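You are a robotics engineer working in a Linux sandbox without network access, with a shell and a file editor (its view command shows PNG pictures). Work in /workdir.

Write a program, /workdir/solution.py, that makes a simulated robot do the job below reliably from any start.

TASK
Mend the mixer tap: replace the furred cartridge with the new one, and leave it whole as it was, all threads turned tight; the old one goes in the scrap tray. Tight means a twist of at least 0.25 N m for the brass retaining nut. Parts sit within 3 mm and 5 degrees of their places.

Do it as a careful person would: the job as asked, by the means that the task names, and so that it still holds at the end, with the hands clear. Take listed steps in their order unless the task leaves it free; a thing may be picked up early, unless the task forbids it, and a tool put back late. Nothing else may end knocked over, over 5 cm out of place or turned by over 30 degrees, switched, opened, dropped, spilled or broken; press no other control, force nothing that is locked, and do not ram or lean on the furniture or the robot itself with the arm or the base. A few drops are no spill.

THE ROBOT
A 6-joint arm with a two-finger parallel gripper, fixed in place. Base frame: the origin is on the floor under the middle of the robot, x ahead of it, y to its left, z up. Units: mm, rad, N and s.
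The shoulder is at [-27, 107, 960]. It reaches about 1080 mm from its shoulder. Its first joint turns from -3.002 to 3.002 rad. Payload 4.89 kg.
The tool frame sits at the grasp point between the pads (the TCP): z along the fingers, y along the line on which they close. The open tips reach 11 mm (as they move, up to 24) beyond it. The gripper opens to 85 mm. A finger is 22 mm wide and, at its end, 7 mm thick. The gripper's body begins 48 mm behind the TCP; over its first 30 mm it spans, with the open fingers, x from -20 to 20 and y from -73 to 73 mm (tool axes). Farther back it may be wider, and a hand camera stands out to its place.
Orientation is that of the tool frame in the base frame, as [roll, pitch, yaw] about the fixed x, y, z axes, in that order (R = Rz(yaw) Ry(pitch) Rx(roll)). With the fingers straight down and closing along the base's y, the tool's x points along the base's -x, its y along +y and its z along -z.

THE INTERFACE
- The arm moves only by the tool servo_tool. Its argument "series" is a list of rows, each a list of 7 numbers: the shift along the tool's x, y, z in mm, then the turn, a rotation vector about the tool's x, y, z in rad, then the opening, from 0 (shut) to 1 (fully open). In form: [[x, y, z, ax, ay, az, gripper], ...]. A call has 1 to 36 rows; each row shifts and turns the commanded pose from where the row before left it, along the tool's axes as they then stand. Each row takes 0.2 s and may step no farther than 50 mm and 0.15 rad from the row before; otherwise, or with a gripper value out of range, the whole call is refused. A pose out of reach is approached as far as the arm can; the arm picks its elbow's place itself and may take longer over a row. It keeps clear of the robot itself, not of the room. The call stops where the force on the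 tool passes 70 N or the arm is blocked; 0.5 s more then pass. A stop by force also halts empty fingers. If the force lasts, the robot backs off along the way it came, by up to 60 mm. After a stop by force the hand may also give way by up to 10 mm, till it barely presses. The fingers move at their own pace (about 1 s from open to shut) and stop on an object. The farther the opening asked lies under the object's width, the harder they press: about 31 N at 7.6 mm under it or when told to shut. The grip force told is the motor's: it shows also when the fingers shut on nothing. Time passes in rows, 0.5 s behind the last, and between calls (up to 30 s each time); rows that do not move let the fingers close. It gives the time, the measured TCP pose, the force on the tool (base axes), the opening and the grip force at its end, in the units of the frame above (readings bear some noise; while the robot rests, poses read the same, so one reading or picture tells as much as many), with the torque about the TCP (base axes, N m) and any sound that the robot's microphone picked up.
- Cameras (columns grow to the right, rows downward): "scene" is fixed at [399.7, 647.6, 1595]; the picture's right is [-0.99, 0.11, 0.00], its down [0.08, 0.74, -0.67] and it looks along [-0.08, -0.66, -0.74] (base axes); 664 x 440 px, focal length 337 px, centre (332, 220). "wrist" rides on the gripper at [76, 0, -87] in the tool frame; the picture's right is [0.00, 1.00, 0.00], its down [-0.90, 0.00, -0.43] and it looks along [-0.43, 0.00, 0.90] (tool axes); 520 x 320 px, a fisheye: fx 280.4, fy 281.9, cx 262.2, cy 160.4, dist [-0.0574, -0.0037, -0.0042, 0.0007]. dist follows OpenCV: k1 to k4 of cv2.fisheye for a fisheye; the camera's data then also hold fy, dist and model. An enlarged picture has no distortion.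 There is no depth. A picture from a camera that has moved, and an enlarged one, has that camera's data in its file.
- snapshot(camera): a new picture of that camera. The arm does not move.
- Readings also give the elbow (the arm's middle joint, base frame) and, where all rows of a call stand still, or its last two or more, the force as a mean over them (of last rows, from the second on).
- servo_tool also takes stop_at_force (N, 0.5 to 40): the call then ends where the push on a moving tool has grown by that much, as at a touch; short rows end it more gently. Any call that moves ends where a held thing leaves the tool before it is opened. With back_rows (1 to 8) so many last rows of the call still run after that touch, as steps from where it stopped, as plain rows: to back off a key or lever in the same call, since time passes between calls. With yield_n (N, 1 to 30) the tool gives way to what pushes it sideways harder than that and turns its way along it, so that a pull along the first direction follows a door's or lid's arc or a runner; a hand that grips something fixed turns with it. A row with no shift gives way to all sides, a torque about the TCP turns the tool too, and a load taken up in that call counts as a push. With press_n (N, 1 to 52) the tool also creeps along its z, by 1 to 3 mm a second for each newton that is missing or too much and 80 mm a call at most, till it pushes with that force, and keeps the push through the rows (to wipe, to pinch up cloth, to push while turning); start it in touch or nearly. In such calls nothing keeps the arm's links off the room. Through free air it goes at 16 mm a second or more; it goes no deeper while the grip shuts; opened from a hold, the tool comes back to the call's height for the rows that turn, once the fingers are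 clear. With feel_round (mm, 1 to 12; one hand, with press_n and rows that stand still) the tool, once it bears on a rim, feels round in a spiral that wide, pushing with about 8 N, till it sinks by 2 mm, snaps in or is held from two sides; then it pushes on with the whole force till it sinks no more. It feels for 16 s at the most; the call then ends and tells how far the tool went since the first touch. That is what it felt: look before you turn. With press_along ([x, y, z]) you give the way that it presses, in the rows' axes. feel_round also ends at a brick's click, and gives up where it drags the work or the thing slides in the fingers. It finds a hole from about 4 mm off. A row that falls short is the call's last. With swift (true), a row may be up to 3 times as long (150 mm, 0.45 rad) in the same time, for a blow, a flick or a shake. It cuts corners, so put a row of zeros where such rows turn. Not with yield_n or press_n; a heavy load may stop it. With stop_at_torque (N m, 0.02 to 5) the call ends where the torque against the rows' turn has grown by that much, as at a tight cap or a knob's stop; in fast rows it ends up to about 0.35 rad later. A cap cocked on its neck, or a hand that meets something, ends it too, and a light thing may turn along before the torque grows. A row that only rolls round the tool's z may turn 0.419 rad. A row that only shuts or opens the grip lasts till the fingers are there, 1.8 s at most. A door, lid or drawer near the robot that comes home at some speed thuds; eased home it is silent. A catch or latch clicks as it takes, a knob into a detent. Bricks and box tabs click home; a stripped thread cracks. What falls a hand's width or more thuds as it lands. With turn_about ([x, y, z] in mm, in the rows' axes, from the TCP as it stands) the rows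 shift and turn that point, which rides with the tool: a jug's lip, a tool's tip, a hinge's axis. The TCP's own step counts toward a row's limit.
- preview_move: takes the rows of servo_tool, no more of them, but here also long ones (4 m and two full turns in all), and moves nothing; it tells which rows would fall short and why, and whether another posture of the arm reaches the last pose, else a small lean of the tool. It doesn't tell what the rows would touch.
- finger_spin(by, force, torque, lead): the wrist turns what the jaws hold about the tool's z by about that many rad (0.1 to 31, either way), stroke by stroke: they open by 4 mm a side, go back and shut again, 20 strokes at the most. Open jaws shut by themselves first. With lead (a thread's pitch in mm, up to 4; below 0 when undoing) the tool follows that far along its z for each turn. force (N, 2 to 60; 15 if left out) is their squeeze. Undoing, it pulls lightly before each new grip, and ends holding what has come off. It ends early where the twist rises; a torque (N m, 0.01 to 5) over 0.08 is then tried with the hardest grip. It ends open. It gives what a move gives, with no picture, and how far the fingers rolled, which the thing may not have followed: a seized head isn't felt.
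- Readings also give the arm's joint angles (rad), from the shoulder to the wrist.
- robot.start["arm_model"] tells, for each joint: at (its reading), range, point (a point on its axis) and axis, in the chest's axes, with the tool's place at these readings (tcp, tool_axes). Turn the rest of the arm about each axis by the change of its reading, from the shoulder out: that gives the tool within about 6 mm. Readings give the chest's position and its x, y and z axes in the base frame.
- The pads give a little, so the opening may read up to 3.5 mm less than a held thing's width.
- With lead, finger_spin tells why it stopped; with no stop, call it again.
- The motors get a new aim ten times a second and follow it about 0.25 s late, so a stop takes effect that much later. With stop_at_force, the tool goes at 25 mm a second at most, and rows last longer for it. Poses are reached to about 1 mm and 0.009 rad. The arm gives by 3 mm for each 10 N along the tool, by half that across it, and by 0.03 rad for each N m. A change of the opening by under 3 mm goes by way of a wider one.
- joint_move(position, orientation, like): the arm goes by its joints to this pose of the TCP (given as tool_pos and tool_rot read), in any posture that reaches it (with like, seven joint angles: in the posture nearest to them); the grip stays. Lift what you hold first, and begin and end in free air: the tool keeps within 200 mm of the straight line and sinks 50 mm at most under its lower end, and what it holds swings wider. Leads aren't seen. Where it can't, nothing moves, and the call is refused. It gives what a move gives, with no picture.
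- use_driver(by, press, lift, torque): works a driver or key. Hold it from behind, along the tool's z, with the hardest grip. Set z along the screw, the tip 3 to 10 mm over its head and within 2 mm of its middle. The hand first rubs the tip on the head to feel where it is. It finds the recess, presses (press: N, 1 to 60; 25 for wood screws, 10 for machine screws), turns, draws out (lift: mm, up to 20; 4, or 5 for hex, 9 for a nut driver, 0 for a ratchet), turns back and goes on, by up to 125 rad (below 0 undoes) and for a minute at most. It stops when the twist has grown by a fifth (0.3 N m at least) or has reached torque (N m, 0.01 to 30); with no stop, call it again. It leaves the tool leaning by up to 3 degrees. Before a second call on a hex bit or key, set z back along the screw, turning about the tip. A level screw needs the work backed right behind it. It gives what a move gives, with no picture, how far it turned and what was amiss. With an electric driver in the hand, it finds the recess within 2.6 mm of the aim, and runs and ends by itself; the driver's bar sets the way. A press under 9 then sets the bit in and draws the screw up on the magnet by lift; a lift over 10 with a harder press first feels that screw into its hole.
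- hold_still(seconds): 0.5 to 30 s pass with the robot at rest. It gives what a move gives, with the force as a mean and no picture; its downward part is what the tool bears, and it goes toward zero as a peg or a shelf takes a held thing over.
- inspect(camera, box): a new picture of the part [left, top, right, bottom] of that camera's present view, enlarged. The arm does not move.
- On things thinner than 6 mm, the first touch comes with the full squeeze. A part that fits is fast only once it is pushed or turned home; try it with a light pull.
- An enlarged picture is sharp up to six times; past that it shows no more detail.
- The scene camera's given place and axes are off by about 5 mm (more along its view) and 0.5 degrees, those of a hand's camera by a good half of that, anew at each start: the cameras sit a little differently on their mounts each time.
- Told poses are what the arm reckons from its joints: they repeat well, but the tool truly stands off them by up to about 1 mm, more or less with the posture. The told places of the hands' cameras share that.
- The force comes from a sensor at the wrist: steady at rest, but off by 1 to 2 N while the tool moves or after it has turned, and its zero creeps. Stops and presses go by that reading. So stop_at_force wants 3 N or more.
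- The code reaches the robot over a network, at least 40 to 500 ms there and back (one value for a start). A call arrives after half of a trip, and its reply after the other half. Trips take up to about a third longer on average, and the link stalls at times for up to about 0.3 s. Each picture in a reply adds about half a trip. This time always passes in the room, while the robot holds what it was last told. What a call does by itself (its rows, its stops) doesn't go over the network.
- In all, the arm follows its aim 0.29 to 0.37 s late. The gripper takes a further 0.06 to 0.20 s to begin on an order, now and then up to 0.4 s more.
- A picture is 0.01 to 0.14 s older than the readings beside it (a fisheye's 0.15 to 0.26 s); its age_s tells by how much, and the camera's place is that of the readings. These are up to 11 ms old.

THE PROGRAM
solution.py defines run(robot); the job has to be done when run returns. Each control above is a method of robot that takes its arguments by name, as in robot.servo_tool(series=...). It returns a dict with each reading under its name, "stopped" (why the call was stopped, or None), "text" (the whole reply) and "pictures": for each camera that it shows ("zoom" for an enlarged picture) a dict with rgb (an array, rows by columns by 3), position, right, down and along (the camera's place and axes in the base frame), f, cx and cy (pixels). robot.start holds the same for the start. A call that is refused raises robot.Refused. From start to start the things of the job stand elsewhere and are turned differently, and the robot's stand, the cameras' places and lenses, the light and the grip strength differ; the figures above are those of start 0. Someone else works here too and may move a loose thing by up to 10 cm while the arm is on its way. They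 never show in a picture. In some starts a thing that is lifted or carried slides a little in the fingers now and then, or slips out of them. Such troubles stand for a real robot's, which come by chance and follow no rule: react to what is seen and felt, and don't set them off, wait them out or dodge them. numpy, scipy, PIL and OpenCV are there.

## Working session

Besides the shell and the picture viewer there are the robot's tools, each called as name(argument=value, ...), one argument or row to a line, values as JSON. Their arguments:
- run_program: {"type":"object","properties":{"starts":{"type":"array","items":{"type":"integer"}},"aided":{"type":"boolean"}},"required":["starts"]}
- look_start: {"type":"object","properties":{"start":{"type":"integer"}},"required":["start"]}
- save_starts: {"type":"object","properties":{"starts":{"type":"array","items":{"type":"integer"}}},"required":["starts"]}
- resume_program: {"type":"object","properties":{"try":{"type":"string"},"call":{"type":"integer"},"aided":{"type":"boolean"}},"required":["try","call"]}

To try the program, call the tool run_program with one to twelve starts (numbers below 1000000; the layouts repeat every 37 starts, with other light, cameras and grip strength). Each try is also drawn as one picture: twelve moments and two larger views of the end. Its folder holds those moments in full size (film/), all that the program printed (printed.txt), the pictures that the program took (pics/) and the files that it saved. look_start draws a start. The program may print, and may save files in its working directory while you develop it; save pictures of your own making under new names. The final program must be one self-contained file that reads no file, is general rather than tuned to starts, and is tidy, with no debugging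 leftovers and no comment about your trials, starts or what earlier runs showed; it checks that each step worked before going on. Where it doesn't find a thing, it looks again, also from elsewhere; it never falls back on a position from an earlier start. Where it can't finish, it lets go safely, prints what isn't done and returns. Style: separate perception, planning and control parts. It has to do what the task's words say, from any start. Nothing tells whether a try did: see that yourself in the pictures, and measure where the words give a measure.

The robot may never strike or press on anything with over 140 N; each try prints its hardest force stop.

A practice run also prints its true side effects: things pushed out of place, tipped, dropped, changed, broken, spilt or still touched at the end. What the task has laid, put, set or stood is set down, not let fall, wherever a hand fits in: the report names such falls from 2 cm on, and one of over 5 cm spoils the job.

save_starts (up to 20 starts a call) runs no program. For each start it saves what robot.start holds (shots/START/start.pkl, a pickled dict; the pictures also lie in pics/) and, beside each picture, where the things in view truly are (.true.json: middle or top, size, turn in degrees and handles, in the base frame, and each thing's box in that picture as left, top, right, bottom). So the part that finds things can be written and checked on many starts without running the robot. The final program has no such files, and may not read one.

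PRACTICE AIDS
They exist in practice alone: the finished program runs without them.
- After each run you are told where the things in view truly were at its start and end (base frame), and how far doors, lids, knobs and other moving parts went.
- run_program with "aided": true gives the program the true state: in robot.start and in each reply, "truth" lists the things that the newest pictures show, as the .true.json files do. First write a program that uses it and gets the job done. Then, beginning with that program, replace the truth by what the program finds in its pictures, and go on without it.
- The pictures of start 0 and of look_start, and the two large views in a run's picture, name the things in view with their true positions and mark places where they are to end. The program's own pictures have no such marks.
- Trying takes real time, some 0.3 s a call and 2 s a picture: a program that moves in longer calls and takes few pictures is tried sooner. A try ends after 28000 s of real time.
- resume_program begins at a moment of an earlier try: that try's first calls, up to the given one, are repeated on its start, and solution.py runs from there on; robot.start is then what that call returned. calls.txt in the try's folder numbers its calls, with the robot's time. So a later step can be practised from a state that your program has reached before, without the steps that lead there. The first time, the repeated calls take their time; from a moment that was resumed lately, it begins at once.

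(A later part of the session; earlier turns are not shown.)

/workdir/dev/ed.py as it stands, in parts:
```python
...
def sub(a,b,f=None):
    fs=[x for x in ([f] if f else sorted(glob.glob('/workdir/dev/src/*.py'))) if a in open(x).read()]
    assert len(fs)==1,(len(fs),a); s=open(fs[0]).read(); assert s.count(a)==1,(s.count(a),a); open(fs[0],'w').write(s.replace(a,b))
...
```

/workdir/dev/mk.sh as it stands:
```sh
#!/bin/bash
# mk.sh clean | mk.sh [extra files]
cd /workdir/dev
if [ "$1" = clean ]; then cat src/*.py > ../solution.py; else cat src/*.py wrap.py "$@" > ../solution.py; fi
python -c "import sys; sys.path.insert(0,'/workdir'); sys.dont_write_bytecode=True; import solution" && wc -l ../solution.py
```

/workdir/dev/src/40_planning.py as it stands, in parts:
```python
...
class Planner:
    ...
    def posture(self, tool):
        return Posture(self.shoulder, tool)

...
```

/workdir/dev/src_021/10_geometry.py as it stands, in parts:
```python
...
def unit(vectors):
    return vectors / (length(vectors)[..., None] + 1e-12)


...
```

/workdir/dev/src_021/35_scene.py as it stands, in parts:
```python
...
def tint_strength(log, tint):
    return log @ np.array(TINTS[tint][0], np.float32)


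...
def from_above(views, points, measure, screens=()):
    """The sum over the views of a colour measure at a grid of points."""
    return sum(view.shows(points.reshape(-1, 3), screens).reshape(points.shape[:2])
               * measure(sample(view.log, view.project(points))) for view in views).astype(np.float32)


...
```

```bash
cd /workdir/dev; cat src/50_control.py src/60_job.py
```

```text
# ======================================================================================================
# Control
# ======================================================================================================

class Arm:
    """Moves, grips and pictures. `pose` is what the arm measures, `aim` the best guess at its commanded pose."""

    def __init__(self, robot):
        self.robot = robot
        self.mount, self.cast = np.eye(4), 0.0
        self.opening = FULL_OPENING
        self.holding = None   # the width of what the fingers should be holding
        self.sounds = ''
        self.blocks = 0
        self._read(robot.start)
        self.first_pose = self.aim = self.pose

    def _read(self, reply):
        self.pose = shift(*reply['tool_pos'])
        self.pose[:3, :3] = Rotation.from_euler('xyz', reply['tool_rot']).as_matrix()
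        self.width = reply['width']
        self.force = np.array(reply['ft_force'])
        self.twist = reply['torque'][2]
        self.sounds += str(reply.get('heard') or '')

    def send(self, steps, still=0, **options):
        """Run these steps; tells whether one of the asked-for stops ended them."""
        rows = [[*map(float, step), self.opening / FULL_OPENING] for step in [*steps, *np.zeros((still, 6))]]
        for step in steps:
            self.aim = self.aim @ shift(*step[:3]) @ turn(*step[3:])
        for first in range(0, len(rows), 36):
            try:
                reply = self.robot.servo_tool(series=rows[first:first + 36], **options)
            except self.robot.Refused as refusal:
                raise Setback(f'a move was refused ({refusal})') from refusal
            self._read(reply)
            stopped = reply['stopped'] or ''
            if stopped:
                self.aim = self.pose
            lost = 'left the tool' in stopped
            if self.holding and (lost or self.width < self.holding - 8):
                self.holding = None
                raise Setback('the part has slipped from the fingers')
            if stopped and options and not lost:
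                return True
            if stopped and steps:
                raise Blocked(f'the arm was held up ({stopped})')
            if 'out of reach' in reply['text']:
                raise Setback('a pose was out of reach')
        return False

    def follow(self, poses, step=40, **options):
        self.aim = blend(self.aim, self.pose, 0.4) if self.near(self.aim, 1.8, 0.02) else self.pose
        steps = []
        for start, end in zip([self.aim, *poses], poses):
            change = inverse(start) @ end
            spin = rotation_vector(change)
            count = int(max(length(place(change)) / step, length(spin) / 0.149)) + 1
            steps += [np.r_[apply(turn(*-spin * n / count), place(change)), spin] / count for n in range(count)]
        way_back = [self.pose, *poses]
        try:
            return self.send(steps, **options)
        except Blocked:
            self.back_off(way_back)
            raise

    def back_off(self, way):
        """Go back a little along a way on which the arm was held up; it is not to lean on anything again and again."""
        def remoteness(pose):
            change = inverse(self.pose) @ pose
            return length(place(change)) + 200 * length(rotation_vector(change))

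        earlier = way[max(0, int(np.argmin([remoteness(pose) for pose in way])) - 2)]
        change = inverse(self.pose) @ blend(self.pose, earlier, 50 / max(50, remoteness(earlier)))
        self.send([np.r_[place(change), rotation_vector(change)] / 3] * 3)
        self.blocks += 1
        if self.blocks > 2:
            raise Trouble('something keeps blocking the arm')

    def move(self, goal, step=40, **options):
        return self.follow([goal], step, **options)

    def near(self, goal, distance, angle):
        error = inverse(self.pose) @ goal
        return length(place(error)) < distance and length(rotation_vector(error)) < angle

    def settle(self, goal):
        """Take out what is left of the arm's error."""
        for _ in range(3):
            if not self.near(goal, 0.6, 0.007):
                self.move(goal, 5, still=1)

    def feel(self, goal, force=5, step=4):
        """Move gently toward the goal; tells whether something was touched on the way."""
        return self.move(goal, step, stop_at_force=force)

    def advance(self, distance):
        self.send([(0, 0, distance, 0, 0, 0)], still=2)

    def roll(self, angle, advance=0.0, step=0.35, **options):
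        """Turn about the tool's axis, clockwise as seen from the wrist."""
        count = int(abs(angle) / step) + 1
        return self.send([(0, 0, advance / count, 0, 0, angle / count)] * count, still=1, **options)

    def press(self, force, wiggle):
        rolls = np.diff(wiggle * np.sin(np.linspace(0, 2 * np.pi, 25))) if wiggle else ()
        self.send([(0, 0, 0, 0, 0, roll) for roll in rolls], still=4 if wiggle else 16, press_n=force)

    def open(self, opening=FULL_OPENING):
        self.holding = None
        self.opening = min(opening, FULL_OPENING)
        self.send([], still=1)

    def grip(self, width):
        self.opening = width - 15
        self.send([], still=1)
        if not -4 < self.width - width < 3:
            raise Setback(f'the fingers closed to {self.width:.0f} mm on a part of {width:.0f} mm')
        self.holding = width

    def correct_height(self, views, error):
        """Allow for the hand camera being higher by this much than it was taken to be in these views."""
        self.mount = shift(*error * views[-1].told[2, :3]) @ self.mount
        for view in views:
            view.mount = self.mount

    def view(self, picture):
        hand = Mesh(*[block(*spans) for spans in hand_boxes(self.width + 1)])
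        return View(picture, self.mount, [(hand, self.pose)], self.cast)

    def snapshot(self):
        return self.view(self.robot.snapshot(camera='wrist')['pictures']['wrist'])

    def close_up(self, point, radius):
        """An enlarged picture of what lies within a radius of the point."""
        lens = View(self.robot.start['pictures']['wrist'], self.mount)
        lens.told = self.pose @ inverse(self.first_pose) @ lens.told
        half = int(np.clip(radius * lens.pixels_per_mm(point), 44, lens.size.min() / 2))
        corner = np.clip(np.round(lens.project(point)) - half, 0, lens.size - 2 * half)
        reply = self.robot.inspect(camera='wrist', box=[int(edge) for edge in (*corner, *corner + 2 * half)])
        return self.view(reply['pictures']['zoom'])


class Handler:
    """Carries parts about, and keeps the world up to date as it does."""

    def __init__(self, arm, world, planner):
        self.arm, self.world, self.planner = arm, world, planner

    def travel(self, goal):
        arm = self.arm
        step = 20 if self.world.held else 35
        for leg in self.planner.routes(arm.pose, goal, max(arm.width, arm.opening), step):
            if not arm.near(leg[0], 3, 0.03):
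                arm.move(leg[0], step)
            arm.follow(leg[1:], step + 10, still=1)
        if not arm.near(goal, 2, 0.02):
            arm.move(goal, step, still=1)

    def rise(self, height):
        """Go straight up to this height over the board, or as far toward it as the arm reaches."""
        climb = min(self.world.level + height - self.arm.pose[2, 3], self.planner.posture(self.arm.pose).headroom)
        if climb > 2:
            self.arm.move(shift(z=climb) @ self.arm.pose, 20)

    def close_on(self, pose, grasp):
        """Bring the fingers round a part in this pose and shut them."""
        tool = pose @ grasp.in_part
        self.arm.opening = grasp.opening
        self.travel(drawn_back(tool))
        if self.arm.feel(drawn_back(tool, 1), step=5):
            raise Setback('the fingers met something on their way to a part')
        self.arm.settle(tool)
        self.arm.grip(grasp.width)

    def take_over(self, part, in_hand):
        self.world.forget(part)
        self.world.held, self.world.in_hand = part, in_hand

    def pick(self, part, grasp):
        pose = self.world.loose[part]
        try:
            self.close_on(pose, grasp)
        except Setback:
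            self.world.misses.append(pose @ grasp.in_part)
            raise
        self.world.misses = []
        self.take_over(part, inverse(self.arm.pose) @ pose)
        lift = min(part.entry + 10, self.planner.posture(self.arm.pose).headroom)
        self.arm.move(shift(z=lift) @ self.arm.pose, 5)

    def look_in_hand(self):
        """The held part's pose in the tool's frame as the camera shows it now, or None."""
        arm, world, part = self.arm, self.world, self.world.held
        view = arm.close_up(apply(arm.pose @ world.in_hand, (0, 0, part.mesh.middle[2])), 50)
        fit = fit_held(view, part, arm.pose, world.in_hand, [(world.tap_mesh(), world.tap)])
        return inverse(arm.pose) @ fit.pose if convincing(part, fit) else None

    def let_go(self, opening):
        """Open the fingers and draw them back; a part that was held is taken to be where it was let go."""
        arm, world = self.arm, self.world
        if world.held:
            world.loose[world.held] = arm.pose @ world.in_hand
            world.held = world.in_hand = None
        arm.open(opening)
        for distance in (55, 35, 15):
            if self.planner.posture(drawn_back(arm.pose, distance)).possible:
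                arm.move(drawn_back(arm.pose, distance), 15)
                break

    def set_down(self, pose, opening, leeway=9):
        """Lower the held part into this pose until the surface bears it; gives up if that comes far too soon."""
        arm, world = self.arm, self.world
        part, tool = world.held, pose @ inverse(world.in_hand)
        self.travel(shift(z=50) @ tool)
        touched = arm.feel(shift(z=5) @ tool, step=5) or arm.feel(shift(z=-12) @ tool, force=4, step=1.5)
        if not touched or arm.pose[2, 3] > tool[2, 3] + leeway:
            world.bumps.append(at_height(levelled(pose), world.level))
            arm.move(shift(z=50) @ tool, 15)
            return False
        self.let_go(opening)
        world.loose[part] = pose
        return True

    def touch_board(self, point):
        """The height of the board's face, felt with the shut fingertips."""
        tool = moved_to(self.world.tap @ FINGERS_DOWN, point + fingertips(0) * UP)
        self.arm.opening = 0.0
        self.travel(shift(z=40) @ tool)
        if self.arm.feel(shift(z=14) @ tool, step=5) or not self.arm.feel(shift(z=-14) @ tool, force=4, step=1):
            raise Setback('the board was not felt where it was seen')
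        level = self.arm.pose[2, 3] - fingertips(0)
        self.arm.move(shift(z=CRUISE + 15) @ tool)
        self.arm.opening = FULL_OPENING
        return level


class Fitter:
    """The work at the tap: pulling off, pushing on, unscrewing and tightening."""

    STROKE = 240 * DEG
    BITE = 60 * DEG       # the most that is turned in one go, since the sensor's zero changes as the wrist rolls
    TIGHT = 0.42          # N m: well over the 0.25 asked for, well under what turns the tap on the board
    WIND_UP = 14 * DEG    # the nut turns this much between bearing on its seat and being tight
    FEELING = ([(x, y, 0) for y in (0, 0.9, -0.9) for x in (0, 0.9, -0.9)]
               + [(1.8, 0, 0), (-1.8, 0, 0), (0, 1.8, 0), (0, -1.8, 0), (0, 0, 3), (0, 0, -3)])

    def __init__(self, arm, world, planner, handler):
        self.arm, self.world, self.planner, self.handler = arm, world, planner, handler

    def clear_height(self, part):
        """How far over its seat a part is clear of the tap."""
        top = DOME.seat if part in (OLD, NEW) else OLD.seat + OLD.mesh.corners[:, 2].max()
        return top + 16 + part.sag - part.seat

    def home(self, part):
        """The tool pose that has the held part on its seat. The lever meets the spindle's play halfway."""
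        twist = self.WIND_UP if part is NUT else 0.0
        if part is LEVER:
            twist = wrap(heading(self.world.fitted[NEW]), NEW.period) / 2
        return self.planner.fitting_pose(part, self.world.in_hand, self.world.seat(part) @ turn(z=twist))

    def take_off(self, part):
        arm = self.arm
        sits = self.world.fitted[part]
        pose = self.world.tap @ moved_to(turn(z=wrap(heading(sits), part.period)), place(sits))
        grasp = usual_grasp(part)
        if part is NUT:
            self.unscrew(pose, grasp)
        else:
            self.handler.close_on(pose, grasp)
        self.handler.take_over(part, inverse(grasp.in_part))
        arm.move(drawn_back(arm.pose, 8), 2)
        clear = at_height(arm.pose, (self.world.seat(part) @ grasp.in_part)[2, 3] + self.clear_height(part))
        arm.move(self.planner.lowered(clear), 6)

    def stroke_start(self, pose, grasp, way):
        """The nut's pose, by whichever of its flats leaves the wrist a whole stroke to turn (1 is clockwise)."""
        def off_centre(option):
            return abs(self.planner.posture(option @ grasp.in_part).roll + way * self.STROKE / 2)

        return min(spun(pose, 2 * np.pi, NUT.period), key=off_centre)

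    def turn_nut(self, angle, step, limit):
        """Turn the gripped nut along its thread; tells whether the twist rose to the limit."""
        return self.arm.roll(angle, THREAD_PITCH * angle / (2 * np.pi), step, stop_at_torque=limit)

    def wind_back(self, first, opening, rise=0.0):
        """Open the fingers and roll back to where the stroke began, at the height that the nut has reached."""
        arm = self.arm
        arm.open(opening)
        goal = at_height(first, first[2, 3] + rise)
        arm.roll(self.planner.posture(goal).roll - self.planner.posture(arm.pose).roll, arm.pose[2, 3] - goal[2, 3])
        arm.settle(goal)
        arm.grip(NUT.width)

    def comes_off(self):
        """Try with a light pull whether the gripped nut is free of its thread."""
        height = self.arm.pose[2, 3]
        self.arm.advance(-3)
        if self.arm.pose[2, 3] > height + 1.2:
            return True
        self.arm.advance(3)
        return False

    def unscrew(self, pose, grasp):
        pose = self.stroke_start(pose, grasp, -1)
        self.handler.close_on(pose, grasp)
        lead = THREAD_PITCH * self.STROKE / (2 * np.pi)
        left = THREAD_PITCH * THREAD_TURNS - (pose[2, 3] - self.world.seat(NUT)[2, 3])
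        for stroke in range(1, 10):
            self.arm.advance(-1)
            if left < 1.5 and self.comes_off():
                return
            turns = [(self.BITE, 0.18, 0.4)] * round(self.STROKE / self.BITE)
            if stroke == 1:
                turns[:1] = (self.BITE / 2, 0.06, 0.65), (self.BITE / 2, 0.18, 0.4)
            if any(self.turn_nut(-angle, step, limit) for angle, step, limit in turns):
                raise Setback('the nut does not turn')
            if stroke * lead > left - 1 and self.comes_off():
                return
            self.wind_back(pose @ grasp.in_part, grasp.opening, min(stroke * lead, left))
< truncated lines 323-462 >
...)
            views.append(self.arm.snapshot())
        return views

    def survey(self, views):
        """Enter the leaflet and the tray as these views show them."""
        world = self.world
        tap = [(world.tap_mesh(), world.tap)]
        world.leaflet = find_leaflet(views, world.board, tap)
        world.tray = find_tray(views, world.level, tap)

    def check_tray(self):
        """Look at the tray from where the hand is, and from farther off if it is not seen."""
        world = self.world
        for pose in [None, *self.planner.overview_poses(world.board)]:
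            if pose is not None:
                self.handler.travel(pose)
            load = [(world.held.mesh, self.arm.pose @ world.in_hand)] if world.held else []
            tray = find_tray([self.arm.snapshot()], world.level, [(world.tap_mesh(), world.tap)] + load)
            if tray is not None:
                world.tray = tray
                return
        raise Setback('the scrap tray is not to be seen')

    def measure_tap(self, part):
        """Measure where the tap stands, whether or not this part is on it; gives the view that was used."""
        world = self.world
        screens = [(part.mesh, world.seat(part))]
        mesh = world.tap_mesh(without=part)
        for _ in range(2):
            self.look_from(self.planner.lowered(world.tap @ shift(z=235) @ FINGERS_DOWN))
            view = self.arm.close_up(apply(world.tap, (8, 0, 140)), 62)
            fit = fit_tap([view], mesh, world.tap, 8, screens=screens)
            if fit.quality < GOOD_FIT:
                fit = fit_tap([view], mesh, world.tap, 35, range(-24, 25, 3), screens=screens)
            if fit.quality > 0.55 and fit.weakest > 0.48:
                self.arm.correct_height([view], np.clip(world.level - fit.pose[2, 3], -1, 1))
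                world.tap = at_height(levelled(fit.pose @ shift(z=DOME.seat)), world.level)
                return view
            fit = fit_tap(self.overview(), mesh, world.tap, 120, range(-40, 41, 4), screens=screens)
            if fit.quality > 0.35:
                world.tap = levelled(at_height(fit.pose, world.level))
        raise Setback('the tap is not seen clearly')

    def check_tap(self, part):
        """How the part sits on the tap: its pose in the tap's frame, or None."""
        world = self.world
        view = self.measure_tap(part)
        fit = fit_on_tap(view, part, world.seat(part), [(world.tap_mesh(without=part), world.tap)])
        pose = fit.pose if convincing(part, fit) else self.examine_top(part)
        return None if pose is None else inverse(world.tap) @ pose

    def look_at(self, point, radius, apart_from=None):
        tool = self.planner.viewpoint(point, heading(self.world.tap), apart_from)
        if tool is None:
            return None
        self.look_from(tool)
        return self.arm.close_up(point, radius)

    def examine(self, part, point, guesses, reach, believed=None):
        """Look for a part round a point; gives its pose, or None."""
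        world = self.world
        screens = world.meshes(without=part)
        view = self.look_at(point, part.mesh.radius + 40)
        if view is None:
            return None
        if believed is not None and lean(believed) < 3 * DEG:
            fit = fit_standing(view, part, believed, screens)
            if convincing(part, fit):
                return world.grounded(part, fit.pose, view.eye)
        fits = search([view], part.mesh, guesses, reach, screens=screens, keep=8)
        rough = best_of(view, part, fits, screens)
        if rough.quality < 0.25:
            return None
        middle = apply(rough.pose, part.mesh.middle)
        second = self.look_at(middle, part.mesh.radius + 25, apart_from=view.eye)
        views = [view, second] if second else [view]
        pose = recognise(views, part, fits[:5], screens)
        if pose is None or not world.admits(part, pose):
            return None
        return world.grounded(part, pose, np.mean([view.eye for view in views], axis=0))

    def examine_top(self, part):
        seat = self.world.seat(part)
        return self.examine(part, apply(seat, (0, 0, 25)), ways_to_perch(part, seat), 12)

    def examine_surface(self, part, point, believed=None):
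        return self.examine(part, point + UP * part.mesh.middle[2], ways_to_lie(part, point), 50, believed)

    def leads(self, part, last):
        """Points at which a part may lie: where it last was, what stands out in an overview, then all round."""
        world = self.world
        if last is not None:
            yield last
        for fresh in (False, True) if last is None else (True,):
            views = self.overview() if fresh else self.first_overview
            masks = [tinted(view.log, part.tint) for view in views] if part is NEW else [
                changed(view, earlier, world.level) for view, earlier in zip(views, self.first_overview)]
            known = [(mesh, pose) for mesh, pose in world.meshes() if mesh not in (BODY_MESH, TRAY_MESH)]
            masks = [mask & ~silhouettes(view, [*view.screens, *known, (TAP_TOP, world.tap)])
                     for view, mask in zip(views, masks)]
            points = patches(views, masks, world.level + 12)
            yield from itertools.islice((p for p in points if world.on_bench(p)), 5)
        for x, y in itertools.product((160, 40, -110), (-240, -120, 0, 120, 240)):
            yield apply(world.board, (x, y, 0))

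    def locate(self, part):
        """Find a part that is loose, wherever it has got to; it may also have dropped into its place on the tap."""
        world = self.world
        believed = world.loose.pop(part, None)
        last = None if believed is None else apply(believed, part.mesh.middle)
        pose = None
        if last is not None and length((last - place(world.tap))[:2]) < 120 and last[2] > world.level + part.seat:
            pose = self.examine_top(part)
            if pose is None:
                pose = self.examine_surface(part, apply(world.tap @ SPOUT, (55, 0, 7)))
        leads = self.leads(part, last)
        while pose is None:
            point = next(leads, None)
            if point is None:
                raise Trouble(f'the {part.name} is nowhere to be seen')
            pose = self.examine_surface(part, world.surface_under(point), believed)
            believed = None
        world.enter(part, pose)


# ======================================================================================================
# The job
# ======================================================================================================

class Job:
    ATTEMPTS = 8

    def __init__(self, robot):
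        shoulder = np.add(robot.start['chest position'], robot.start['arm_model']['point'][0])
        self.arm = Arm(robot)
        self.world = World()
        self.planner = Planner(self.world, shoulder)
        self.handler = Handler(self.arm, self.world, self.planner)
        self.fitter = Fitter(self.arm, self.world, self.planner, self.handler)
        self.lookout = Lookout(self.arm, self.world, self.planner, self.handler)
        self.retrying = False

    def steps(self):
        return ([('find the tap', self.lookout.find_tap), ('measure the workplace', self.measure),
                 ('stand the new cartridge ready', functools.partial(self.make_ready, NEW))]
                + [(f'take off the {part.name}', functools.partial(self.remove, part))
                   for part in (LEVER, RING, DOME, NUT)]
                + [('put the furred cartridge in the scrap tray', self.scrap)]
                + [(f'fit the {part.name}', functools.partial(self.install, part))
                   for part in (NEW, NUT, DOME, RING, LEVER)]
                + [('see that the furred cartridge is still in the tray', self.check_scrap)])

    def measure(self):
        lookout = self.lookout
        lookout.first_overview = lookout.overview()
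        lookout.survey(lookout.first_overview)
        self.world.bumps = [shift(*next(lookout.leads(NEW, None))[:2], self.world.level)]
        lookout.calibrate()
        self.world.bumps = []
        lookout.survey(lookout.first_overview)

    def put_down(self, choose_pose, opening):
        """Set the held part down in the pose that is chosen, choosing anew if something is in the way."""
        part = self.world.held
        self.world.bumps = []
        for leeway in (9, 15, 30):
            pose = choose_pose()
            if pose is not None and self.handler.set_down(pose, opening, leeway):
                self.world.bumps = []
                return
        raise Setback(f'there is no free place for the {part.name}')

    def grasp_in_use(self):
        return Grasp(inverse(self.world.in_hand), self.arm.holding, self.arm.holding + 16)

    def park(self):
        """Set the held part down on the board: on its foot, or as it hangs if it is far from upright."""
        part, grasp = self.world.held, self.grasp_in_use()
        attitude = self.arm.pose @ self.world.in_hand
        if lean(attitude) < 35 * DEG:
            attitude = np.eye(4)
        self.put_down(lambda: next(self.planner.parkings(part, attitude, grasp), None), grasp.opening)

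    def see_on_tap(self, part):
        """Look how a part sits on the tap; gives its pose there."""
        world = self.world
        sits = self.lookout.check_tap(part)
        world.enter(part, world.tap @ (shift(z=TAP_HEIGHT) if sits is None else sits))
        if part not in world.fitted:
            raise Setback(f'the {part.name} is not seen in its place')
        return sits

    def lift_off(self, part):
        self.see_on_tap(part)
        self.fitter.take_off(part)

    def make_ready(self, part):
        """See to it that a part stands off the tap, where it can be gripped from above; gives that grasp."""
        world = self.world
        for _ in range(8):
            if part not in world.fitted:
                self.lookout.locate(part)
            if part in world.fitted:
                self.lift_off(part)
                self.park()
                continue
            grasp = self.planner.fitting_grasp(part, world.loose[part])
            if grasp:
                return grasp
            grasp, pose = self.planner.regrasp(part, world.loose[part])
            self.handler.pick(part, grasp)
            if not self.handler.set_down(pose, grasp.opening):
                self.park()
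        raise Setback(f'the {part.name} does not stay on its foot')

    def remove(self, part):
        """Take a part off and leave it standing on the board."""
        grasp = self.make_ready(part)
        if self.world.loose[part][2, 3] > self.world.level + 2:
            self.handler.pick(part, grasp)
            self.park()
            self.make_ready(part)

    def scrap(self):
        """Stand the old cartridge in the tray; one that has fallen in is left only if it cannot be gripped."""
        world = self.world
        if OLD in world.fitted:
            self.lift_off(OLD)
        else:
            try:
                self.handler.pick(OLD, self.make_ready(OLD))
            except Setback:
                if not world.in_tray(OLD):
                    raise
                self.recover()
                return
        grasp = self.grasp_in_use()
        if world.tray is not None:
            pose = self.planner.tray_pose(OLD, grasp)
            if pose is not None:
                self.handler.travel(self.planner.lowered(shift(z=CRUISE) @ pose @ grasp.in_part))
        self.lookout.check_tray()
        self.put_down(lambda: self.planner.tray_pose(OLD, grasp), grasp.opening)
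        if not self.is_scrapped():
            raise Setback('the furred cartridge is not in the tray')

    def is_scrapped(self):
        self.lookout.locate(OLD)
        if not self.world.in_tray(OLD):
            self.lookout.check_tray()
        return self.world.in_tray(OLD)

    def check_scrap(self):
        if not self.is_scrapped():
            self.scrap()

    def bring(self, part):
        """Fetch a part, hold it over its seat and look how it sits in the fingers."""
        self.handler.pick(part, self.make_ready(part))
        self.handler.travel(self.planner.lowered(shift(z=self.fitter.clear_height(part)) @ self.fitter.home(part)))
        gripped, seen = self.world.in_hand, self.handler.look_in_hand()
        if seen is None:
            raise Setback(f'the {part.name} is not seen clearly in the fingers')
        self.world.in_hand = seen
        tips_stick_out = seen[2, 3] < fingertips(part.width) - 0.5
        if tips_stick_out or length(place(seen) - place(gripped)) > 9 or lean(FINGERS_DOWN @ seen) > 8 * DEG:
            raise Setback(f'the {part.name} has moved too far in the fingers')

    def install(self, part):
        world = self.world
        if self.retrying:
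            self.remove(part)
            self.lookout.measure_tap(part)
        self.bring(part)
        self.fitter.push_on(part)
        self.handler.let_go(part.width + 16)
        sits = self.see_on_tap(part)
        if part is NUT:
            torque = self.fitter.screw_on(world.tap @ shift(z=sits[2, 3]) @ turn(z=heading(sits)))
            print(f'The nut was tightened to {torque:.2f} N m.')
            self.handler.let_go(part.width + 16)
            sits = self.see_on_tap(part)
        if not well_seated(part, sits):
            raise Setback(f'the {part.name} does not sit right')

    def recover(self):
        """Get the hand empty and clear after a setback."""
        arm, world = self.arm, self.world
        if world.board is None:
            return
        with contextlib.suppress(Setback):
            arm.send([], still=6)
            if world.held and arm.holding:
                self.handler.rise(arm.pose[2, 3] - world.level + 45)
                self.park()
        if world.held and arm.holding:
            arm.feel(at_height(arm.pose, world.level), step=2)
        self.handler.let_go(max(arm.opening, arm.width + 16))

    def attempt(self, name, action):
        for tried in range(self.ATTEMPTS):
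            self.retrying = tried > 0
            try:
                if self.retrying:
                    self.recover()
                action()
                return
            except Setback as setback:
                print(f'Setback ({name}): {setback}.')
        raise Trouble('it went wrong too often')

    def run(self):
        steps = self.steps()
        try:
            while steps:
                self.attempt(*steps[0])
                print(f'Done: {steps.pop(0)[0]}.')
        except Trouble as trouble:
            print(f'Stopped: {trouble}. Not done: ' + '; '.join(name for name, _ in steps) + '.')
            with contextlib.suppress(Setback, Trouble):
                self.recover()
        if self.world.board is not None:
            with contextlib.suppress(Setback, Trouble):
                self.handler.rise(260)


def run(robot):
    Job(robot).run()
```

```bash
cd /workdir/dev; sed -n 320,465p src/50_control.py
```

```text
            if stroke * lead > left - 1 and self.comes_off():
                return
            self.wind_back(pose @ grasp.in_part, grasp.opening, min(stroke * lead, left))
        raise Setback('the nut does not come off')

    def sunk_to(self, part, height):
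        """Whether the held part is down to this height over its seat. If it seems not, look whether it has slid."""
        arm, world = self.arm, self.world
        level = world.seat(part)[2, 3] + height
        if (arm.pose @ world.in_hand)[2, 3] > level:
            in_hand = self.handler.look_in_hand()
            if in_hand is not None and length(place(in_hand) - place(world.in_hand)) > 1.5:
                world.in_hand = in_hand
        return (arm.pose @ world.in_hand)[2, 3] <= level

    def insert(self, part):
        """Feel for the way into the close fit: wherever the part catches, lift it and try a little aside."""
        arm = self.arm
        if arm.feel(shift(z=part.entry + 5) @ self.home(part)):
            raise Setback(f'the {part.name} met something over the tap')
        for x, y, twist in self.FEELING:
            trial = self.home(part) @ shift(x, y) @ turn(z=twist * DEG)
            arm.settle(shift(z=part.entry + 3.5) @ trial)
            arm.feel(shift(z=-3) @ trial, force=4.5, step=0.8)
            if self.sunk_to(part, 0.7 * part.entry):
                return
            arm.advance(-3)
        raise Setback(f'the {part.name} does not find its way in')

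    def push_on(self, part):
        """Lower the held part onto its seat and press it home; the nut goes only as far as its thread."""
        arm = self.arm
        arm.sounds = ''
        self.insert(part)
        for force, wiggle in ((part.press, 0.0), (1.4 * part.press, 4 * DEG)):
            arm.press(force, wiggle)
            if part is NUT or 'snap' in arm.sounds or self.sunk_to(part, 1 if part.snaps else 2):
                return
        raise Setback(f'the {part.name} does not go home')

    def screw_on(self, pose):
        """Run the nut, which lies on the start of its thread in this pose, down to its seat, and tighten it."""
        arm, grasp = self.arm, usual_grasp(NUT)
        pose = self.stroke_start(pose, grasp, 1)
        first = pose @ grasp.in_part
        self.handler.close_on(pose, grasp)
        free_run, turned = THREAD_TURNS * 2 * np.pi - 25 * DEG, 0.0
        for _ in range(9):
            arm.advance(1.2)
            end = turned + self.STROKE
            while turned < end - 0.01:
                brisk = turned < free_run - 0.01
                angle = min(self.BITE, (min(end, free_run) if brisk else end) - turned)
                if self.turn_nut(angle, *((0.15, 0.3) if brisk else (0.03, 0.18))):
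                    return self.tighten(grasp)
                turned += angle
            self.wind_back(first, grasp.opening, -THREAD_PITCH * min(turned / (2 * np.pi), THREAD_TURNS))
        raise Setback('the nut does not catch its thread')

    def tighten(self, grasp):
        """Twist on in small steps, measuring against what the wrist reads with the fingers open; gives the twist."""
        arm = self.arm
        arm.open(grasp.opening)
        for _ in range(4):
            flats = np.round(self.planner.posture(arm.pose).roll / NUT.period)
            arm.roll(-flats * NUT.period - 2 * DEG)
            arm.settle(self.world.seat(NUT) @ turn(z=heading(arm.pose) - heading(self.world.tap)) @ grasp.in_part)
            slack = arm.twist
            arm.grip(NUT.width)
            for _ in range(25):
                if arm.twist - slack < self.TIGHT:
                    arm.roll(0.025)
            strained = arm.twist
            arm.open(grasp.opening)
            if strained - arm.twist > 0.85 * self.TIGHT:
                return strained - arm.twist
        raise Setback('the nut does not get tight')


class Lookout:
    """Takes the camera to where things can be seen, and enters what it finds in the world."""

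    def __init__(self, arm, world, planner, handler):
        self.arm, self.world, self.planner, self.handler = arm, world, planner, handler
        self.first_overview = []

    def look_from(self, tool):
        self.arm.opening = FULL_OPENING
        self.handler.travel(tool)

    def glide(self, goal):
        """Move high over the table, before anything is known about what stands on it."""
        self.arm.follow(self.planner.between(self.arm.pose, goal, 35)[1:], 45, still=1)
        return self.arm.snapshot()

    def find_tap(self):
        """Find the board and the tap on it, looking round from the height at which the arm starts."""
        arm, world = self.arm, self.world
        pictures = arm.robot.start['pictures']
        views = [View(pictures['scene']), arm.view(pictures['wrist'])]
        height = arm.pose[2, 3]
        for bearing in (None, 0.0, -1.2, 1.2):
            if bearing is not None:
                views.append(self.glide(shift(480, 0, height) @ turn(z=np.pi + bearing) @ FINGERS_DOWN))
            board = find_board(views, np.arange(600, 901, 20))
            for pose in self.planner.overview_poses(at_height(board, height - 380))[:1]:
                views.append(self.glide(pose))
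            board = find_board(views[-1:] * 2 + views, board[2, 3] + np.arange(-60, 61, 10))
            view = arm.close_up(apply(board, (20, 0, 100)), 150)
            fit = fit_tap([view], world.tap_mesh(), board, 50, (0, 4, -4), range(-24, 25, 8), UPRIGHT)
            if fit.quality > 0.45:
                world.board = world.tap = levelled(fit.pose)
                arm.cast = colour_cast(views[-1], world.board)
                return
        raise Trouble('the tap is nowhere to be seen')

    def calibrate(self):
        """Learn how the hand camera sits from the lever's dots, and its height by touching the board."""
        arm, world = self.arm, self.world
        lever, sightings = world.seat(LEVER), []
        for ahead, aside, height, roll in ((130, 50, 320, 0), (130, -50, 320, 0), (40, 0, 275, 0),
                                           (0, 0, 240, -1.9), (0, 0, 240, 0), (0, 0, 240, 1.9)):
            tool = lever @ shift(ahead, aside, height - LEVER.seat) @ turn(z=roll) @ FINGERS_DOWN
            self.look_from(self.planner.lowered(tool))
            view = arm.close_up(apply(lever, (6, 0, 33)), 45)
            dots = find_dots(view, lever, 15)
            if dots is not None:
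                sightings.append((view, dots))
                arm.mount, lever, misfits = solve_mount(sightings, world.seat(LEVER))
        if len(sightings) < 5 or np.sort(misfits)[4] > 0.7:
            raise Setback('the dots on the lever were not seen well')
        world.board = world.tap = lever @ shift(z=-LEVER.seat)
        spot = next(self.planner.parkings(DOME, np.eye(4), usual_grasp(DOME)), None)
        if spot is None:
            raise Setback('the board has no free place within reach')
        error = self.handler.touch_board(place(spot)) - world.level
        arm.correct_height(self.first_overview, error)
        world.board = world.tap = shift(z=error) @ world.tap

    def overview(self):
        views = []
        for pose in self.planner.overview_poses(self.world.board):
            self.look_from(pose)
            views.append(self.arm.snapshot())
        return views
```

```bash
cd /workdir/dev; sed -n 118,135p src/35_scene.py; sed -n 255,280p src/40_planning.py; cat src/00_head.py
```

```text
    """The pose of the front foot of the pale leaflet that stands behind the board, or None."""
    def pattern(x, y):
        return np.clip(-x / 4, -1, 1) * (abs(x) < 28) * (abs(y) < LEAFLET[1][1])

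    table = board @ shift(z=BOARD[2][0])
    beside = apply(table, [(x, y, 0) for x in range(-70, 120, 10) for y in (-300, 290)])
    wood = np.median([tint_strength(sample(view.log, view.project(beside)), 'blue') for view in views])
    points = plan_grid(table, (-420, BOARD[0][0] - 8), (-600, 600), 4)
    plan = from_above(views, points, lambda log: np.clip((tint_strength(log, 'blue') - wood - 0.2) * 10, -1, 1), screens)
    score, cell, angle = best_match(plan, pattern, 220, 4, np.arange(-40, 41) * DEG)
    return moved_to(board @ turn(z=angle), points[cell]) if score > 0.5 else None


def find_tray(views, level, screens):
    masks = [tinted(view.log, 'red') for view in views]
    for point in itertools.islice(patches(views, masks, level + TRAY_MESH.middle[2]), 3):
        poses = [shift(*point[:2], level) @ turn(z=angle) for angle in np.arange(0, 180, 5) * DEG]
        clearest = sorted(views, key=lambda view: -view.shows(apply(poses[0], TRAY_MESH.corners), screens).mean()
        """A pose from which the hand camera sees the point well, as near to the given side as can be."""
        things, ground, screens = self.world.things(), self.world.ground(), self.world.meshes()
        probes = point + loop(22, 5)[::6]
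        options = []
        for distance, tilt, aside in itertools.product((240, 300, 380), (0, 15, 30, 45), range(-180, 180, 20)):
            tool = turn(z=azimuth + aside * DEG) @ turn(y=tilt * DEG) @ FINGERS_DOWN
            tool = moved_to(tool, point - apply(tool, CAMERA + distance * SIGHT))
            options.append((distance / 2 + 1.5 * tilt + abs(aside) / 2, tool))
        options.sort(key=lambda option: option[0])
        for may_hide in (0, 0.5, 1):
            for _, tool in options:
                posture, eye = self.posture(tool), apply(tool, CAMERA)
                if not posture.possible or apart_from is not None and unit(eye - point) @ unit(apart_from - point) > 0.9:
                    continue
                balls = posture.balls(FULL_OPENING)
                if things.gap(balls) > 16 and ground.gap(balls) > 40 and np.any(
                        [mesh.hides(pose, eye, probes) for mesh, pose in screens], 0).mean() <= may_hide:
                    return tool
        return None

    def room(self, tool, grasp, things):
        """The gap to other things while the hand comes to this pose and closes; below 0 if it cannot."""
        for miss in self.world.misses:
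            change = inverse(miss) @ tool
            if length(place(change)) < 3 and min(abs(change[1, 1]), change[2, 2]) > np.cos(9 * DEG):
                return -1
"""Replace the cartridge of a mixer tap.

The lever, limiter ring, dome, retaining nut and furred cartridge come off in turn; the old cartridge
goes into the scrap tray, and the tap is built up again round the new one.

The file has five parts: geometry, shapes, perception, planning and control, with the job at the end.
Units are mm, rad, N and N m. A pose is a 4 x 4 matrix. A part's frame has its origin in the middle of
its foot, z along its axis and x toward the spout when it is fitted; the tap's frame lies on the board.
"""
import contextlib
import functools
import itertools
from dataclasses import dataclass

import cv2
import numpy as np
from scipy.optimize import least_squares
from scipy.spatial.transform import Rotation


class Setback(Exception):
    """Something went wrong, and the step can be tried again."""


class Blocked(Setback):
    """The arm has met something on its way."""


class Trouble(Exception):
    """The job cannot be finished."""
```

```bash
cd /workdir/dev; python - <<'E'
from ed import *
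sub("""    plan = from_above(views, points, lambda log: np.clip((tint_strength(log, 'blue') - wood - 0.2) * 10, -1, 1), screens)
""","""    pale = wood + 0.2
    plan = from_above(views, points, lambda log: np.clip((tint_strength(log, 'blue') - pale) * 10, -1, 1), screens)
""")
sub("""                if not posture.possible or apart_from is not None and unit(eye - point) @ unit(apart_from - point) > 0.9:
""","""                too_alike = apart_from is not None and unit(eye - point) @ unit(apart_from - point) > 0.9
                if too_alike or not posture.possible:
""")
E
awk 'length>120{print FILENAME":"FNR": "$0}' src/*.py; cp -r src src_030; ./mk.sh
```

```text
2213 ../solution.py
```

run_program(
  starts=[112,113,114,115,116,117,118,119,120,121,122,123],
)

```text
start 112: the program ran to its end; ended at 667 s after 336 calls; force stops 0; side effects: none; picture: runs/030_start112/film.png
truly, at the start (base frame, mm): new cartridge middle [668.0, -337.0, 789.0], turned 128.0 degrees; chrome dome cover middle [852.0, -322.0, 888.0], turned -135.0 degrees; tap lever middle [834.0, -304.0, 923.0], turned -135.0 degrees; scrap tray top [725.0, -470.0, 753.0], turned -135.0 degrees
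truly, at the end (base frame, mm): chrome dome cover middle [850.0, -320.0, 888.0], turned -135.0 degrees; tap lever middle [833.0, -302.0, 923.0], turned -136.0 degrees; furred cartridge middle [724.0, -470.0, 793.0], turned -134.0 degrees; scrap tray top [724.0, -470.0, 753.0], turned -135.0 degrees; scrap tray middle [724.0, -470.0, 764.0], turned -135.0 degrees; mixer tap body middle [834.0, -304.0, 812.0], turned -135.0 degrees; tap repair work board middle [834.0, -304.0, 744.0], turned -135.0 degrees; mixer tap leaflet middle [1073.0, -478.0, 873.0], turned -145.0 degrees
The nut was tightened to 0.50 N m.
calls 337 cpu 51

start 113: the program ran to its end; ended at 685 s after 354 calls; force stops 0; side effects: none; picture: runs/030_start113/film.png
truly, at the start (base frame, mm): new cartridge middle [654.0, -186.0, 780.0], turned 110.0 degrees; chrome dome cover middle [530.0, -225.0, 888.0], turned -90.0 degrees; tap lever middle [504.0, -225.0, 923.0], turned -90.0 degrees; scrap tray top [545.0, -420.0, 753.0], turned -90.0 degrees
truly, at the end (base frame, mm): chrome dome cover middle [529.0, -227.0, 888.0], turned 99.0 degrees; tap lever middle [504.0, -227.0, 923.0], turned -89.0 degrees; furred cartridge middle [545.0, -421.0, 793.0], turned -90.0 degrees; scrap tray top [545.0, -421.0, 753.0], turned -90.0 degrees; scrap tray middle [545.0, -421.0, 764.0], turned -90.0 degrees; mixer tap body middle [506.0, -227.0, 812.0], turned -90.0 degrees; tap repair work board middle [505.0, -226.0, 744.0], turned -90.0 degrees; mixer tap leaflet middle [829.0, -236.0, 873.0], turned -97.0 degrees
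The nut was tightened to 0.47 N m.
Setback (fit the dome): the fingers closed to 39 mm on a part of 54 mm.
calls 355 cpu 57

start 114: the program ran to its end; ended at 714 s after 339 calls; force stops 0; side effects: none; picture: runs/030_start114/film.png
truly, at the start (base frame, mm): new cartridge middle [711.0, -326.0, 789.0], turned -99.0 degrees; chrome dome cover middle [781.0, -251.0, 888.0], turned -135.0 degrees; tap lever middle [763.0, -233.0, 923.0], turned -135.0 degrees; scrap tray top [590.0, -360.0, 753.0], turned -133.0 degrees
truly, at the end (base frame, mm): chrome dome cover middle [782.0, -252.0, 888.0], turned -143.0 degrees; tap lever middle [764.0, -234.0, 923.0], turned -135.0 degrees; furred cartridge middle [590.0, -360.0, 793.0], turned -135.0 degrees; scrap tray top [591.0, -360.0, 753.0], turned -134.0 degrees; scrap tray middle [591.0, -360.0, 764.0], turned -134.0 degrees; mixer tap body middle [766.0, -235.0, 812.0], turned -135.0 degrees; tap repair work board middle [764.0, -234.0, 744.0], turned -135.0 degrees; mixer tap leaflet middle [993.0, -319.0, 873.0], turned -137.0 degrees
The nut was tightened to 0.43 N m.
calls 340 cpu 50

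start 115: the program ran to its end; ended at 806 s after 411 calls; force stops 0; side effects: none; picture: runs/030_start115/film.png
truly, at the start (base frame, mm): new cartridge middle [562.0, -284.0, 758.0], turned 50.0 degrees; chrome dome cover middle [817.0, -286.0, 888.0], turned -135.0 degrees; tap lever middle [799.0, -268.0, 923.0], turned -135.0 degrees; scrap tray top [690.0, -435.0, 753.0], turned -135.0 degrees
truly, at the end (base frame, mm): chrome dome cover middle [818.0, -288.0, 888.0], turned -136.0 degrees; tap lever middle [800.0, -270.0, 923.0], turned -136.0 degrees; furred cartridge middle [690.0, -436.0, 793.0], turned -135.0 degrees; scrap tray top [690.0, -435.0, 753.0], turned -135.0 degrees; scrap tray middle [690.0, -435.0, 764.0], turned -135.0 degrees; mixer tap leaflet middle [914.0, -497.0, 873.0], turned -130.0 degrees; mixer tap body middle [801.0, -271.0, 812.0], turned -135.0 degrees; tap repair work board middle [800.0, -269.0, 744.0], turned -135.0 degrees
Setback (take off the limiter ring): the part has slipped from the fingers.
Setback (fit the retaining nut): the part has slipped from the fingers.
The nut was tightened to 0.61 N m.
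calls 412 cpu 75

start 116: the program ran to its end; ended at 714 s after 358 calls; force stops 0; side effects: none; picture: runs/030_start116/film.png
truly, at the start (base frame, mm): new cartridge middle [638.0, 215.0, 758.0], turned -95.0 degrees; chrome dome cover middle [830.0, 375.0, 888.0], turned -90.0 degrees; tap lever middle [804.0, 375.0, 923.0], turned -90.0 degrees; scrap tray top [794.0, 168.0, 753.0], turned -101.0 degrees
truly, at the end (base frame, mm): chrome dome cover middle [830.0, 376.0, 888.0], turned -90.0 degrees; tap lever middle [804.0, 376.0, 923.0], turned -89.0 degrees; furred cartridge middle [794.0, 168.0, 793.0], turned -89.0 degrees; scrap tray top [794.0, 168.0, 753.0], turned -101.0 degrees; scrap tray middle [794.0, 168.0, 764.0], turned -101.0 degrees; mixer tap body middle [806.0, 376.0, 812.0], turned -90.0 degrees; tap repair work board middle [805.0, 375.0, 744.0], turned -90.0 degrees; mixer tap leaflet middle [1095.0, 375.0, 873.0], turned -86.0 degrees
The nut was tightened to 0.46 N m.
calls 359 cpu 51

start 117: the program ran to its end; ended at 702 s after 359 calls; force stops 0; side effects: none; picture: runs/030_start117/film.png
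truly, at the start (base frame, mm): new cartridge middle [605.0, 84.0, 780.0], turned -91.0 degrees; chrome dome cover middle [780.0, 225.0, 888.0], turned -90.0 degrees; tap lever middle [754.0, 225.0, 923.0], turned -90.0 degrees; scrap tray top [754.0, 21.0, 753.0], turned 15.0 degrees
truly, at the end (base frame, mm): chrome dome cover middle [780.0, 225.0, 888.0], turned -91.0 degrees; tap lever middle [754.0, 226.0, 923.0], turned -91.0 degrees; furred cartridge middle [754.0, 21.0, 793.0], turned -90.0 degrees; scrap tray top [754.0, 21.0, 753.0], turned 15.0 degrees; scrap tray middle [754.0, 21.0, 764.0], turned 15.0 degrees; mixer tap body middle [756.0, 225.0, 812.0], turned -90.0 degrees; tap repair work board middle [755.0, 225.0, 744.0], turned -90.0 degrees; mixer tap leaflet middle [1033.0, 289.0, 873.0], turned -73.0 degrees
Setback (take off the limiter ring): the part has slipped from the fingers.
The nut was tightened to 0.53 N m.
calls 360 cpu 58

start 118: the program ran to its end; ended at 694 s after 357 calls; force stops 0; side effects: none; picture: runs/030_start118/film.png
truly, at the start (base frame, mm): new cartridge middle [670.0, -367.0, 789.0], turned -31.0 degrees; chrome dome cover middle [817.0, -357.0, 888.0], turned -135.0 degrees; tap lever middle [799.0, -339.0, 923.0], turned -135.0 degrees; scrap tray top [630.0, -466.0, 753.0], turned -144.0 degrees
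truly, at the end (base frame, mm): chrome dome cover middle [817.0, -356.0, 888.0], turned -16.0 degrees; tap lever middle [798.0, -338.0, 923.0], turned -135.0 degrees; furred cartridge middle [629.0, -466.0, 793.0], turned -134.0 degrees; scrap tray top [630.0, -466.0, 753.0], turned -144.0 degrees; scrap tray middle [630.0, -466.0, 764.0], turned -144.0 degrees; mixer tap body middle [800.0, -339.0, 812.0], turned -135.0 degrees; tap repair work board middle [799.0, -339.0, 744.0], turned -135.0 degrees; mixer tap leaflet middle [961.0, -592.0, 873.0], turned -134.0 degrees
The nut was tightened to 0.47 N m.
Setback (fit the dome): the fingers closed to 39 mm on a part of 54 mm.
calls 358 cpu 59

start 119: the program ran to its end; ended at 736 s after 328 calls; force stops 0; side effects: none; picture: runs/030_start119/film.png
truly, at the start (base frame, mm): new cartridge middle [588.0, -324.0, 789.0], turned 163.0 degrees; chrome dome cover middle [746.0, -286.0, 888.0], turned -135.0 degrees; tap lever middle [728.0, -268.0, 923.0], turned -135.0 degrees; scrap tray top [619.0, -435.0, 753.0], turned -135.0 degrees
truly, at the end (base frame, mm): chrome dome cover middle [746.0, -285.0, 888.0], turned -134.0 degrees; tap lever middle [728.0, -267.0, 923.0], turned -135.0 degrees; furred cartridge middle [619.0, -434.0, 793.0], turned -134.0 degrees; scrap tray top [619.0, -434.0, 753.0], turned -135.0 degrees; scrap tray middle [619.0, -434.0, 764.0], turned -135.0 degrees; mixer tap body middle [729.0, -268.0, 812.0], turned -135.0 degrees; tap repair work board middle [728.0, -268.0, 744.0], turned -135.0 degrees; mixer tap leaflet middle [942.0, -391.0, 873.0], turned -139.0 degrees
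The nut was tightened to 0.50 N m.
calls 329 cpu 49

start 120: the program ran to its end; ended at 732 s after 336 calls; force stops 0; side effects: none; picture: runs/030_start120/film.png
truly, at the start (base frame, mm): new cartridge middle [578.0, -365.0, 789.0], turned -17.0 degrees; chrome dome cover middle [781.0, -321.0, 888.0], turned -135.0 degrees; tap lever middle [763.0, -303.0, 923.0], turned -135.0 degrees; scrap tray top [654.0, -470.0, 753.0], turned -135.0 degrees
truly, at the end (base frame, mm): chrome dome cover middle [782.0, -322.0, 888.0], turned -136.0 degrees; tap lever middle [763.0, -304.0, 923.0], turned -135.0 degrees; furred cartridge middle [655.0, -471.0, 793.0], turned -140.0 degrees; scrap tray top [654.0, -470.0, 753.0], turned -135.0 degrees; scrap tray middle [654.0, -470.0, 764.0], turned -135.0 degrees; mixer tap body middle [765.0, -305.0, 812.0], turned -135.0 degrees; tap repair work board middle [764.0, -304.0, 744.0], turned -135.0 degrees; mixer tap leaflet middle [947.0, -568.0, 873.0], turned -140.0 degrees
The nut was tightened to 0.53 N m.
calls 337 cpu 49

start 121: the program ran to its end; ended at 701 s after 369 calls; force stops 0; side effects: none; picture: runs/030_start121/film.png
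truly, at the start (base frame, mm): new cartridge middle [703.0, -201.0, 758.0], turned 42.0 degrees; chrome dome cover middle [852.0, -321.0, 888.0], turned -135.0 degrees; tap lever middle [834.0, -303.0, 923.0], turned -135.0 degrees; scrap tray top [725.0, -470.0, 753.0], turned -135.0 degrees
truly, at the end (base frame, mm): chrome dome cover middle [853.0, -322.0, 888.0], turned -134.0 degrees; tap lever middle [835.0, -304.0, 923.0], turned -135.0 degrees; furred cartridge middle [726.0, -470.0, 793.0], turned -140.0 degrees; scrap tray top [725.0, -470.0, 753.0], turned -135.0 degrees; scrap tray middle [725.0, -470.0, 764.0], turned -135.0 degrees; mixer tap body middle [836.0, -305.0, 812.0], turned -135.0 degrees; tap repair work board middle [835.0, -304.0, 744.0], turned -135.0 degrees; mixer tap leaflet middle [1048.0, -532.0, 873.0], turned -134.0 degrees
Setback (take off the lever): the part has slipped from the fingers.
The nut was tightened to 0.44 N m.
calls 370 cpu 60

start 122: the program ran to its end; ended at 721 s after 346 calls; force stops 0; side effects: none; picture: runs/030_start122/film.png
truly, at the start (base frame, mm): new cartridge middle [613.0, -386.0, 789.0], turned -116.0 degrees; chrome dome cover middle [817.0, -357.0, 888.0], turned -135.0 degrees; tap lever middle [799.0, -339.0, 923.0], turned -135.0 degrees; scrap tray top [690.0, -505.0, 753.0], turned -135.0 degrees
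truly, at the end (base frame, mm): chrome dome cover middle [818.0, -356.0, 888.0], turned -135.0 degrees; tap lever middle [800.0, -338.0, 923.0], turned -135.0 degrees; furred cartridge middle [690.0, -504.0, 793.0], turned -136.0 degrees; scrap tray top [690.0, -505.0, 753.0], turned -135.0 degrees; scrap tray middle [690.0, -505.0, 764.0], turned -135.0 degrees; mixer tap body middle [801.0, -339.0, 812.0], turned -135.0 degrees; tap repair work board middle [800.0, -339.0, 744.0], turned -135.0 degrees; mixer tap leaflet middle [988.0, -554.0, 873.0], turned -154.0 degrees
The nut was tightened to 0.47 N m.
calls 347 cpu 52

start 123: the program ran to its end; ended at 760 s after 335 calls; force stops 0; side effects: none; picture: runs/030_start123/film.png
truly, at the start (base frame, mm): new cartridge middle [644.0, -379.0, 789.0], turned -65.0 degrees; chrome dome cover middle [852.0, -321.0, 888.0], turned -135.0 degrees; tap lever middle [834.0, -303.0, 923.0], turned -135.0 degrees; scrap tray top [725.0, -470.0, 753.0], turned -135.0 degrees
truly, at the end (base frame, mm): chrome dome cover middle [852.0, -321.0, 888.0], turned -135.0 degrees; tap lever middle [834.0, -302.0, 923.0], turned -137.0 degrees; furred cartridge middle [725.0, -470.0, 793.0], turned -134.0 degrees; scrap tray top [725.0, -470.0, 753.0], turned -135.0 degrees; scrap tray middle [725.0, -470.0, 764.0], turned -135.0 degrees; mixer tap body middle [835.0, -304.0, 812.0], turned -135.0 degrees; tap repair work board middle [834.0, -304.0, 744.0], turned -135.0 degrees; mixer tap leaflet middle [1031.0, -498.0, 873.0], turned -139.0 degrees
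The nut was tightened to 0.51 N m.
calls 336 cpu 50
```

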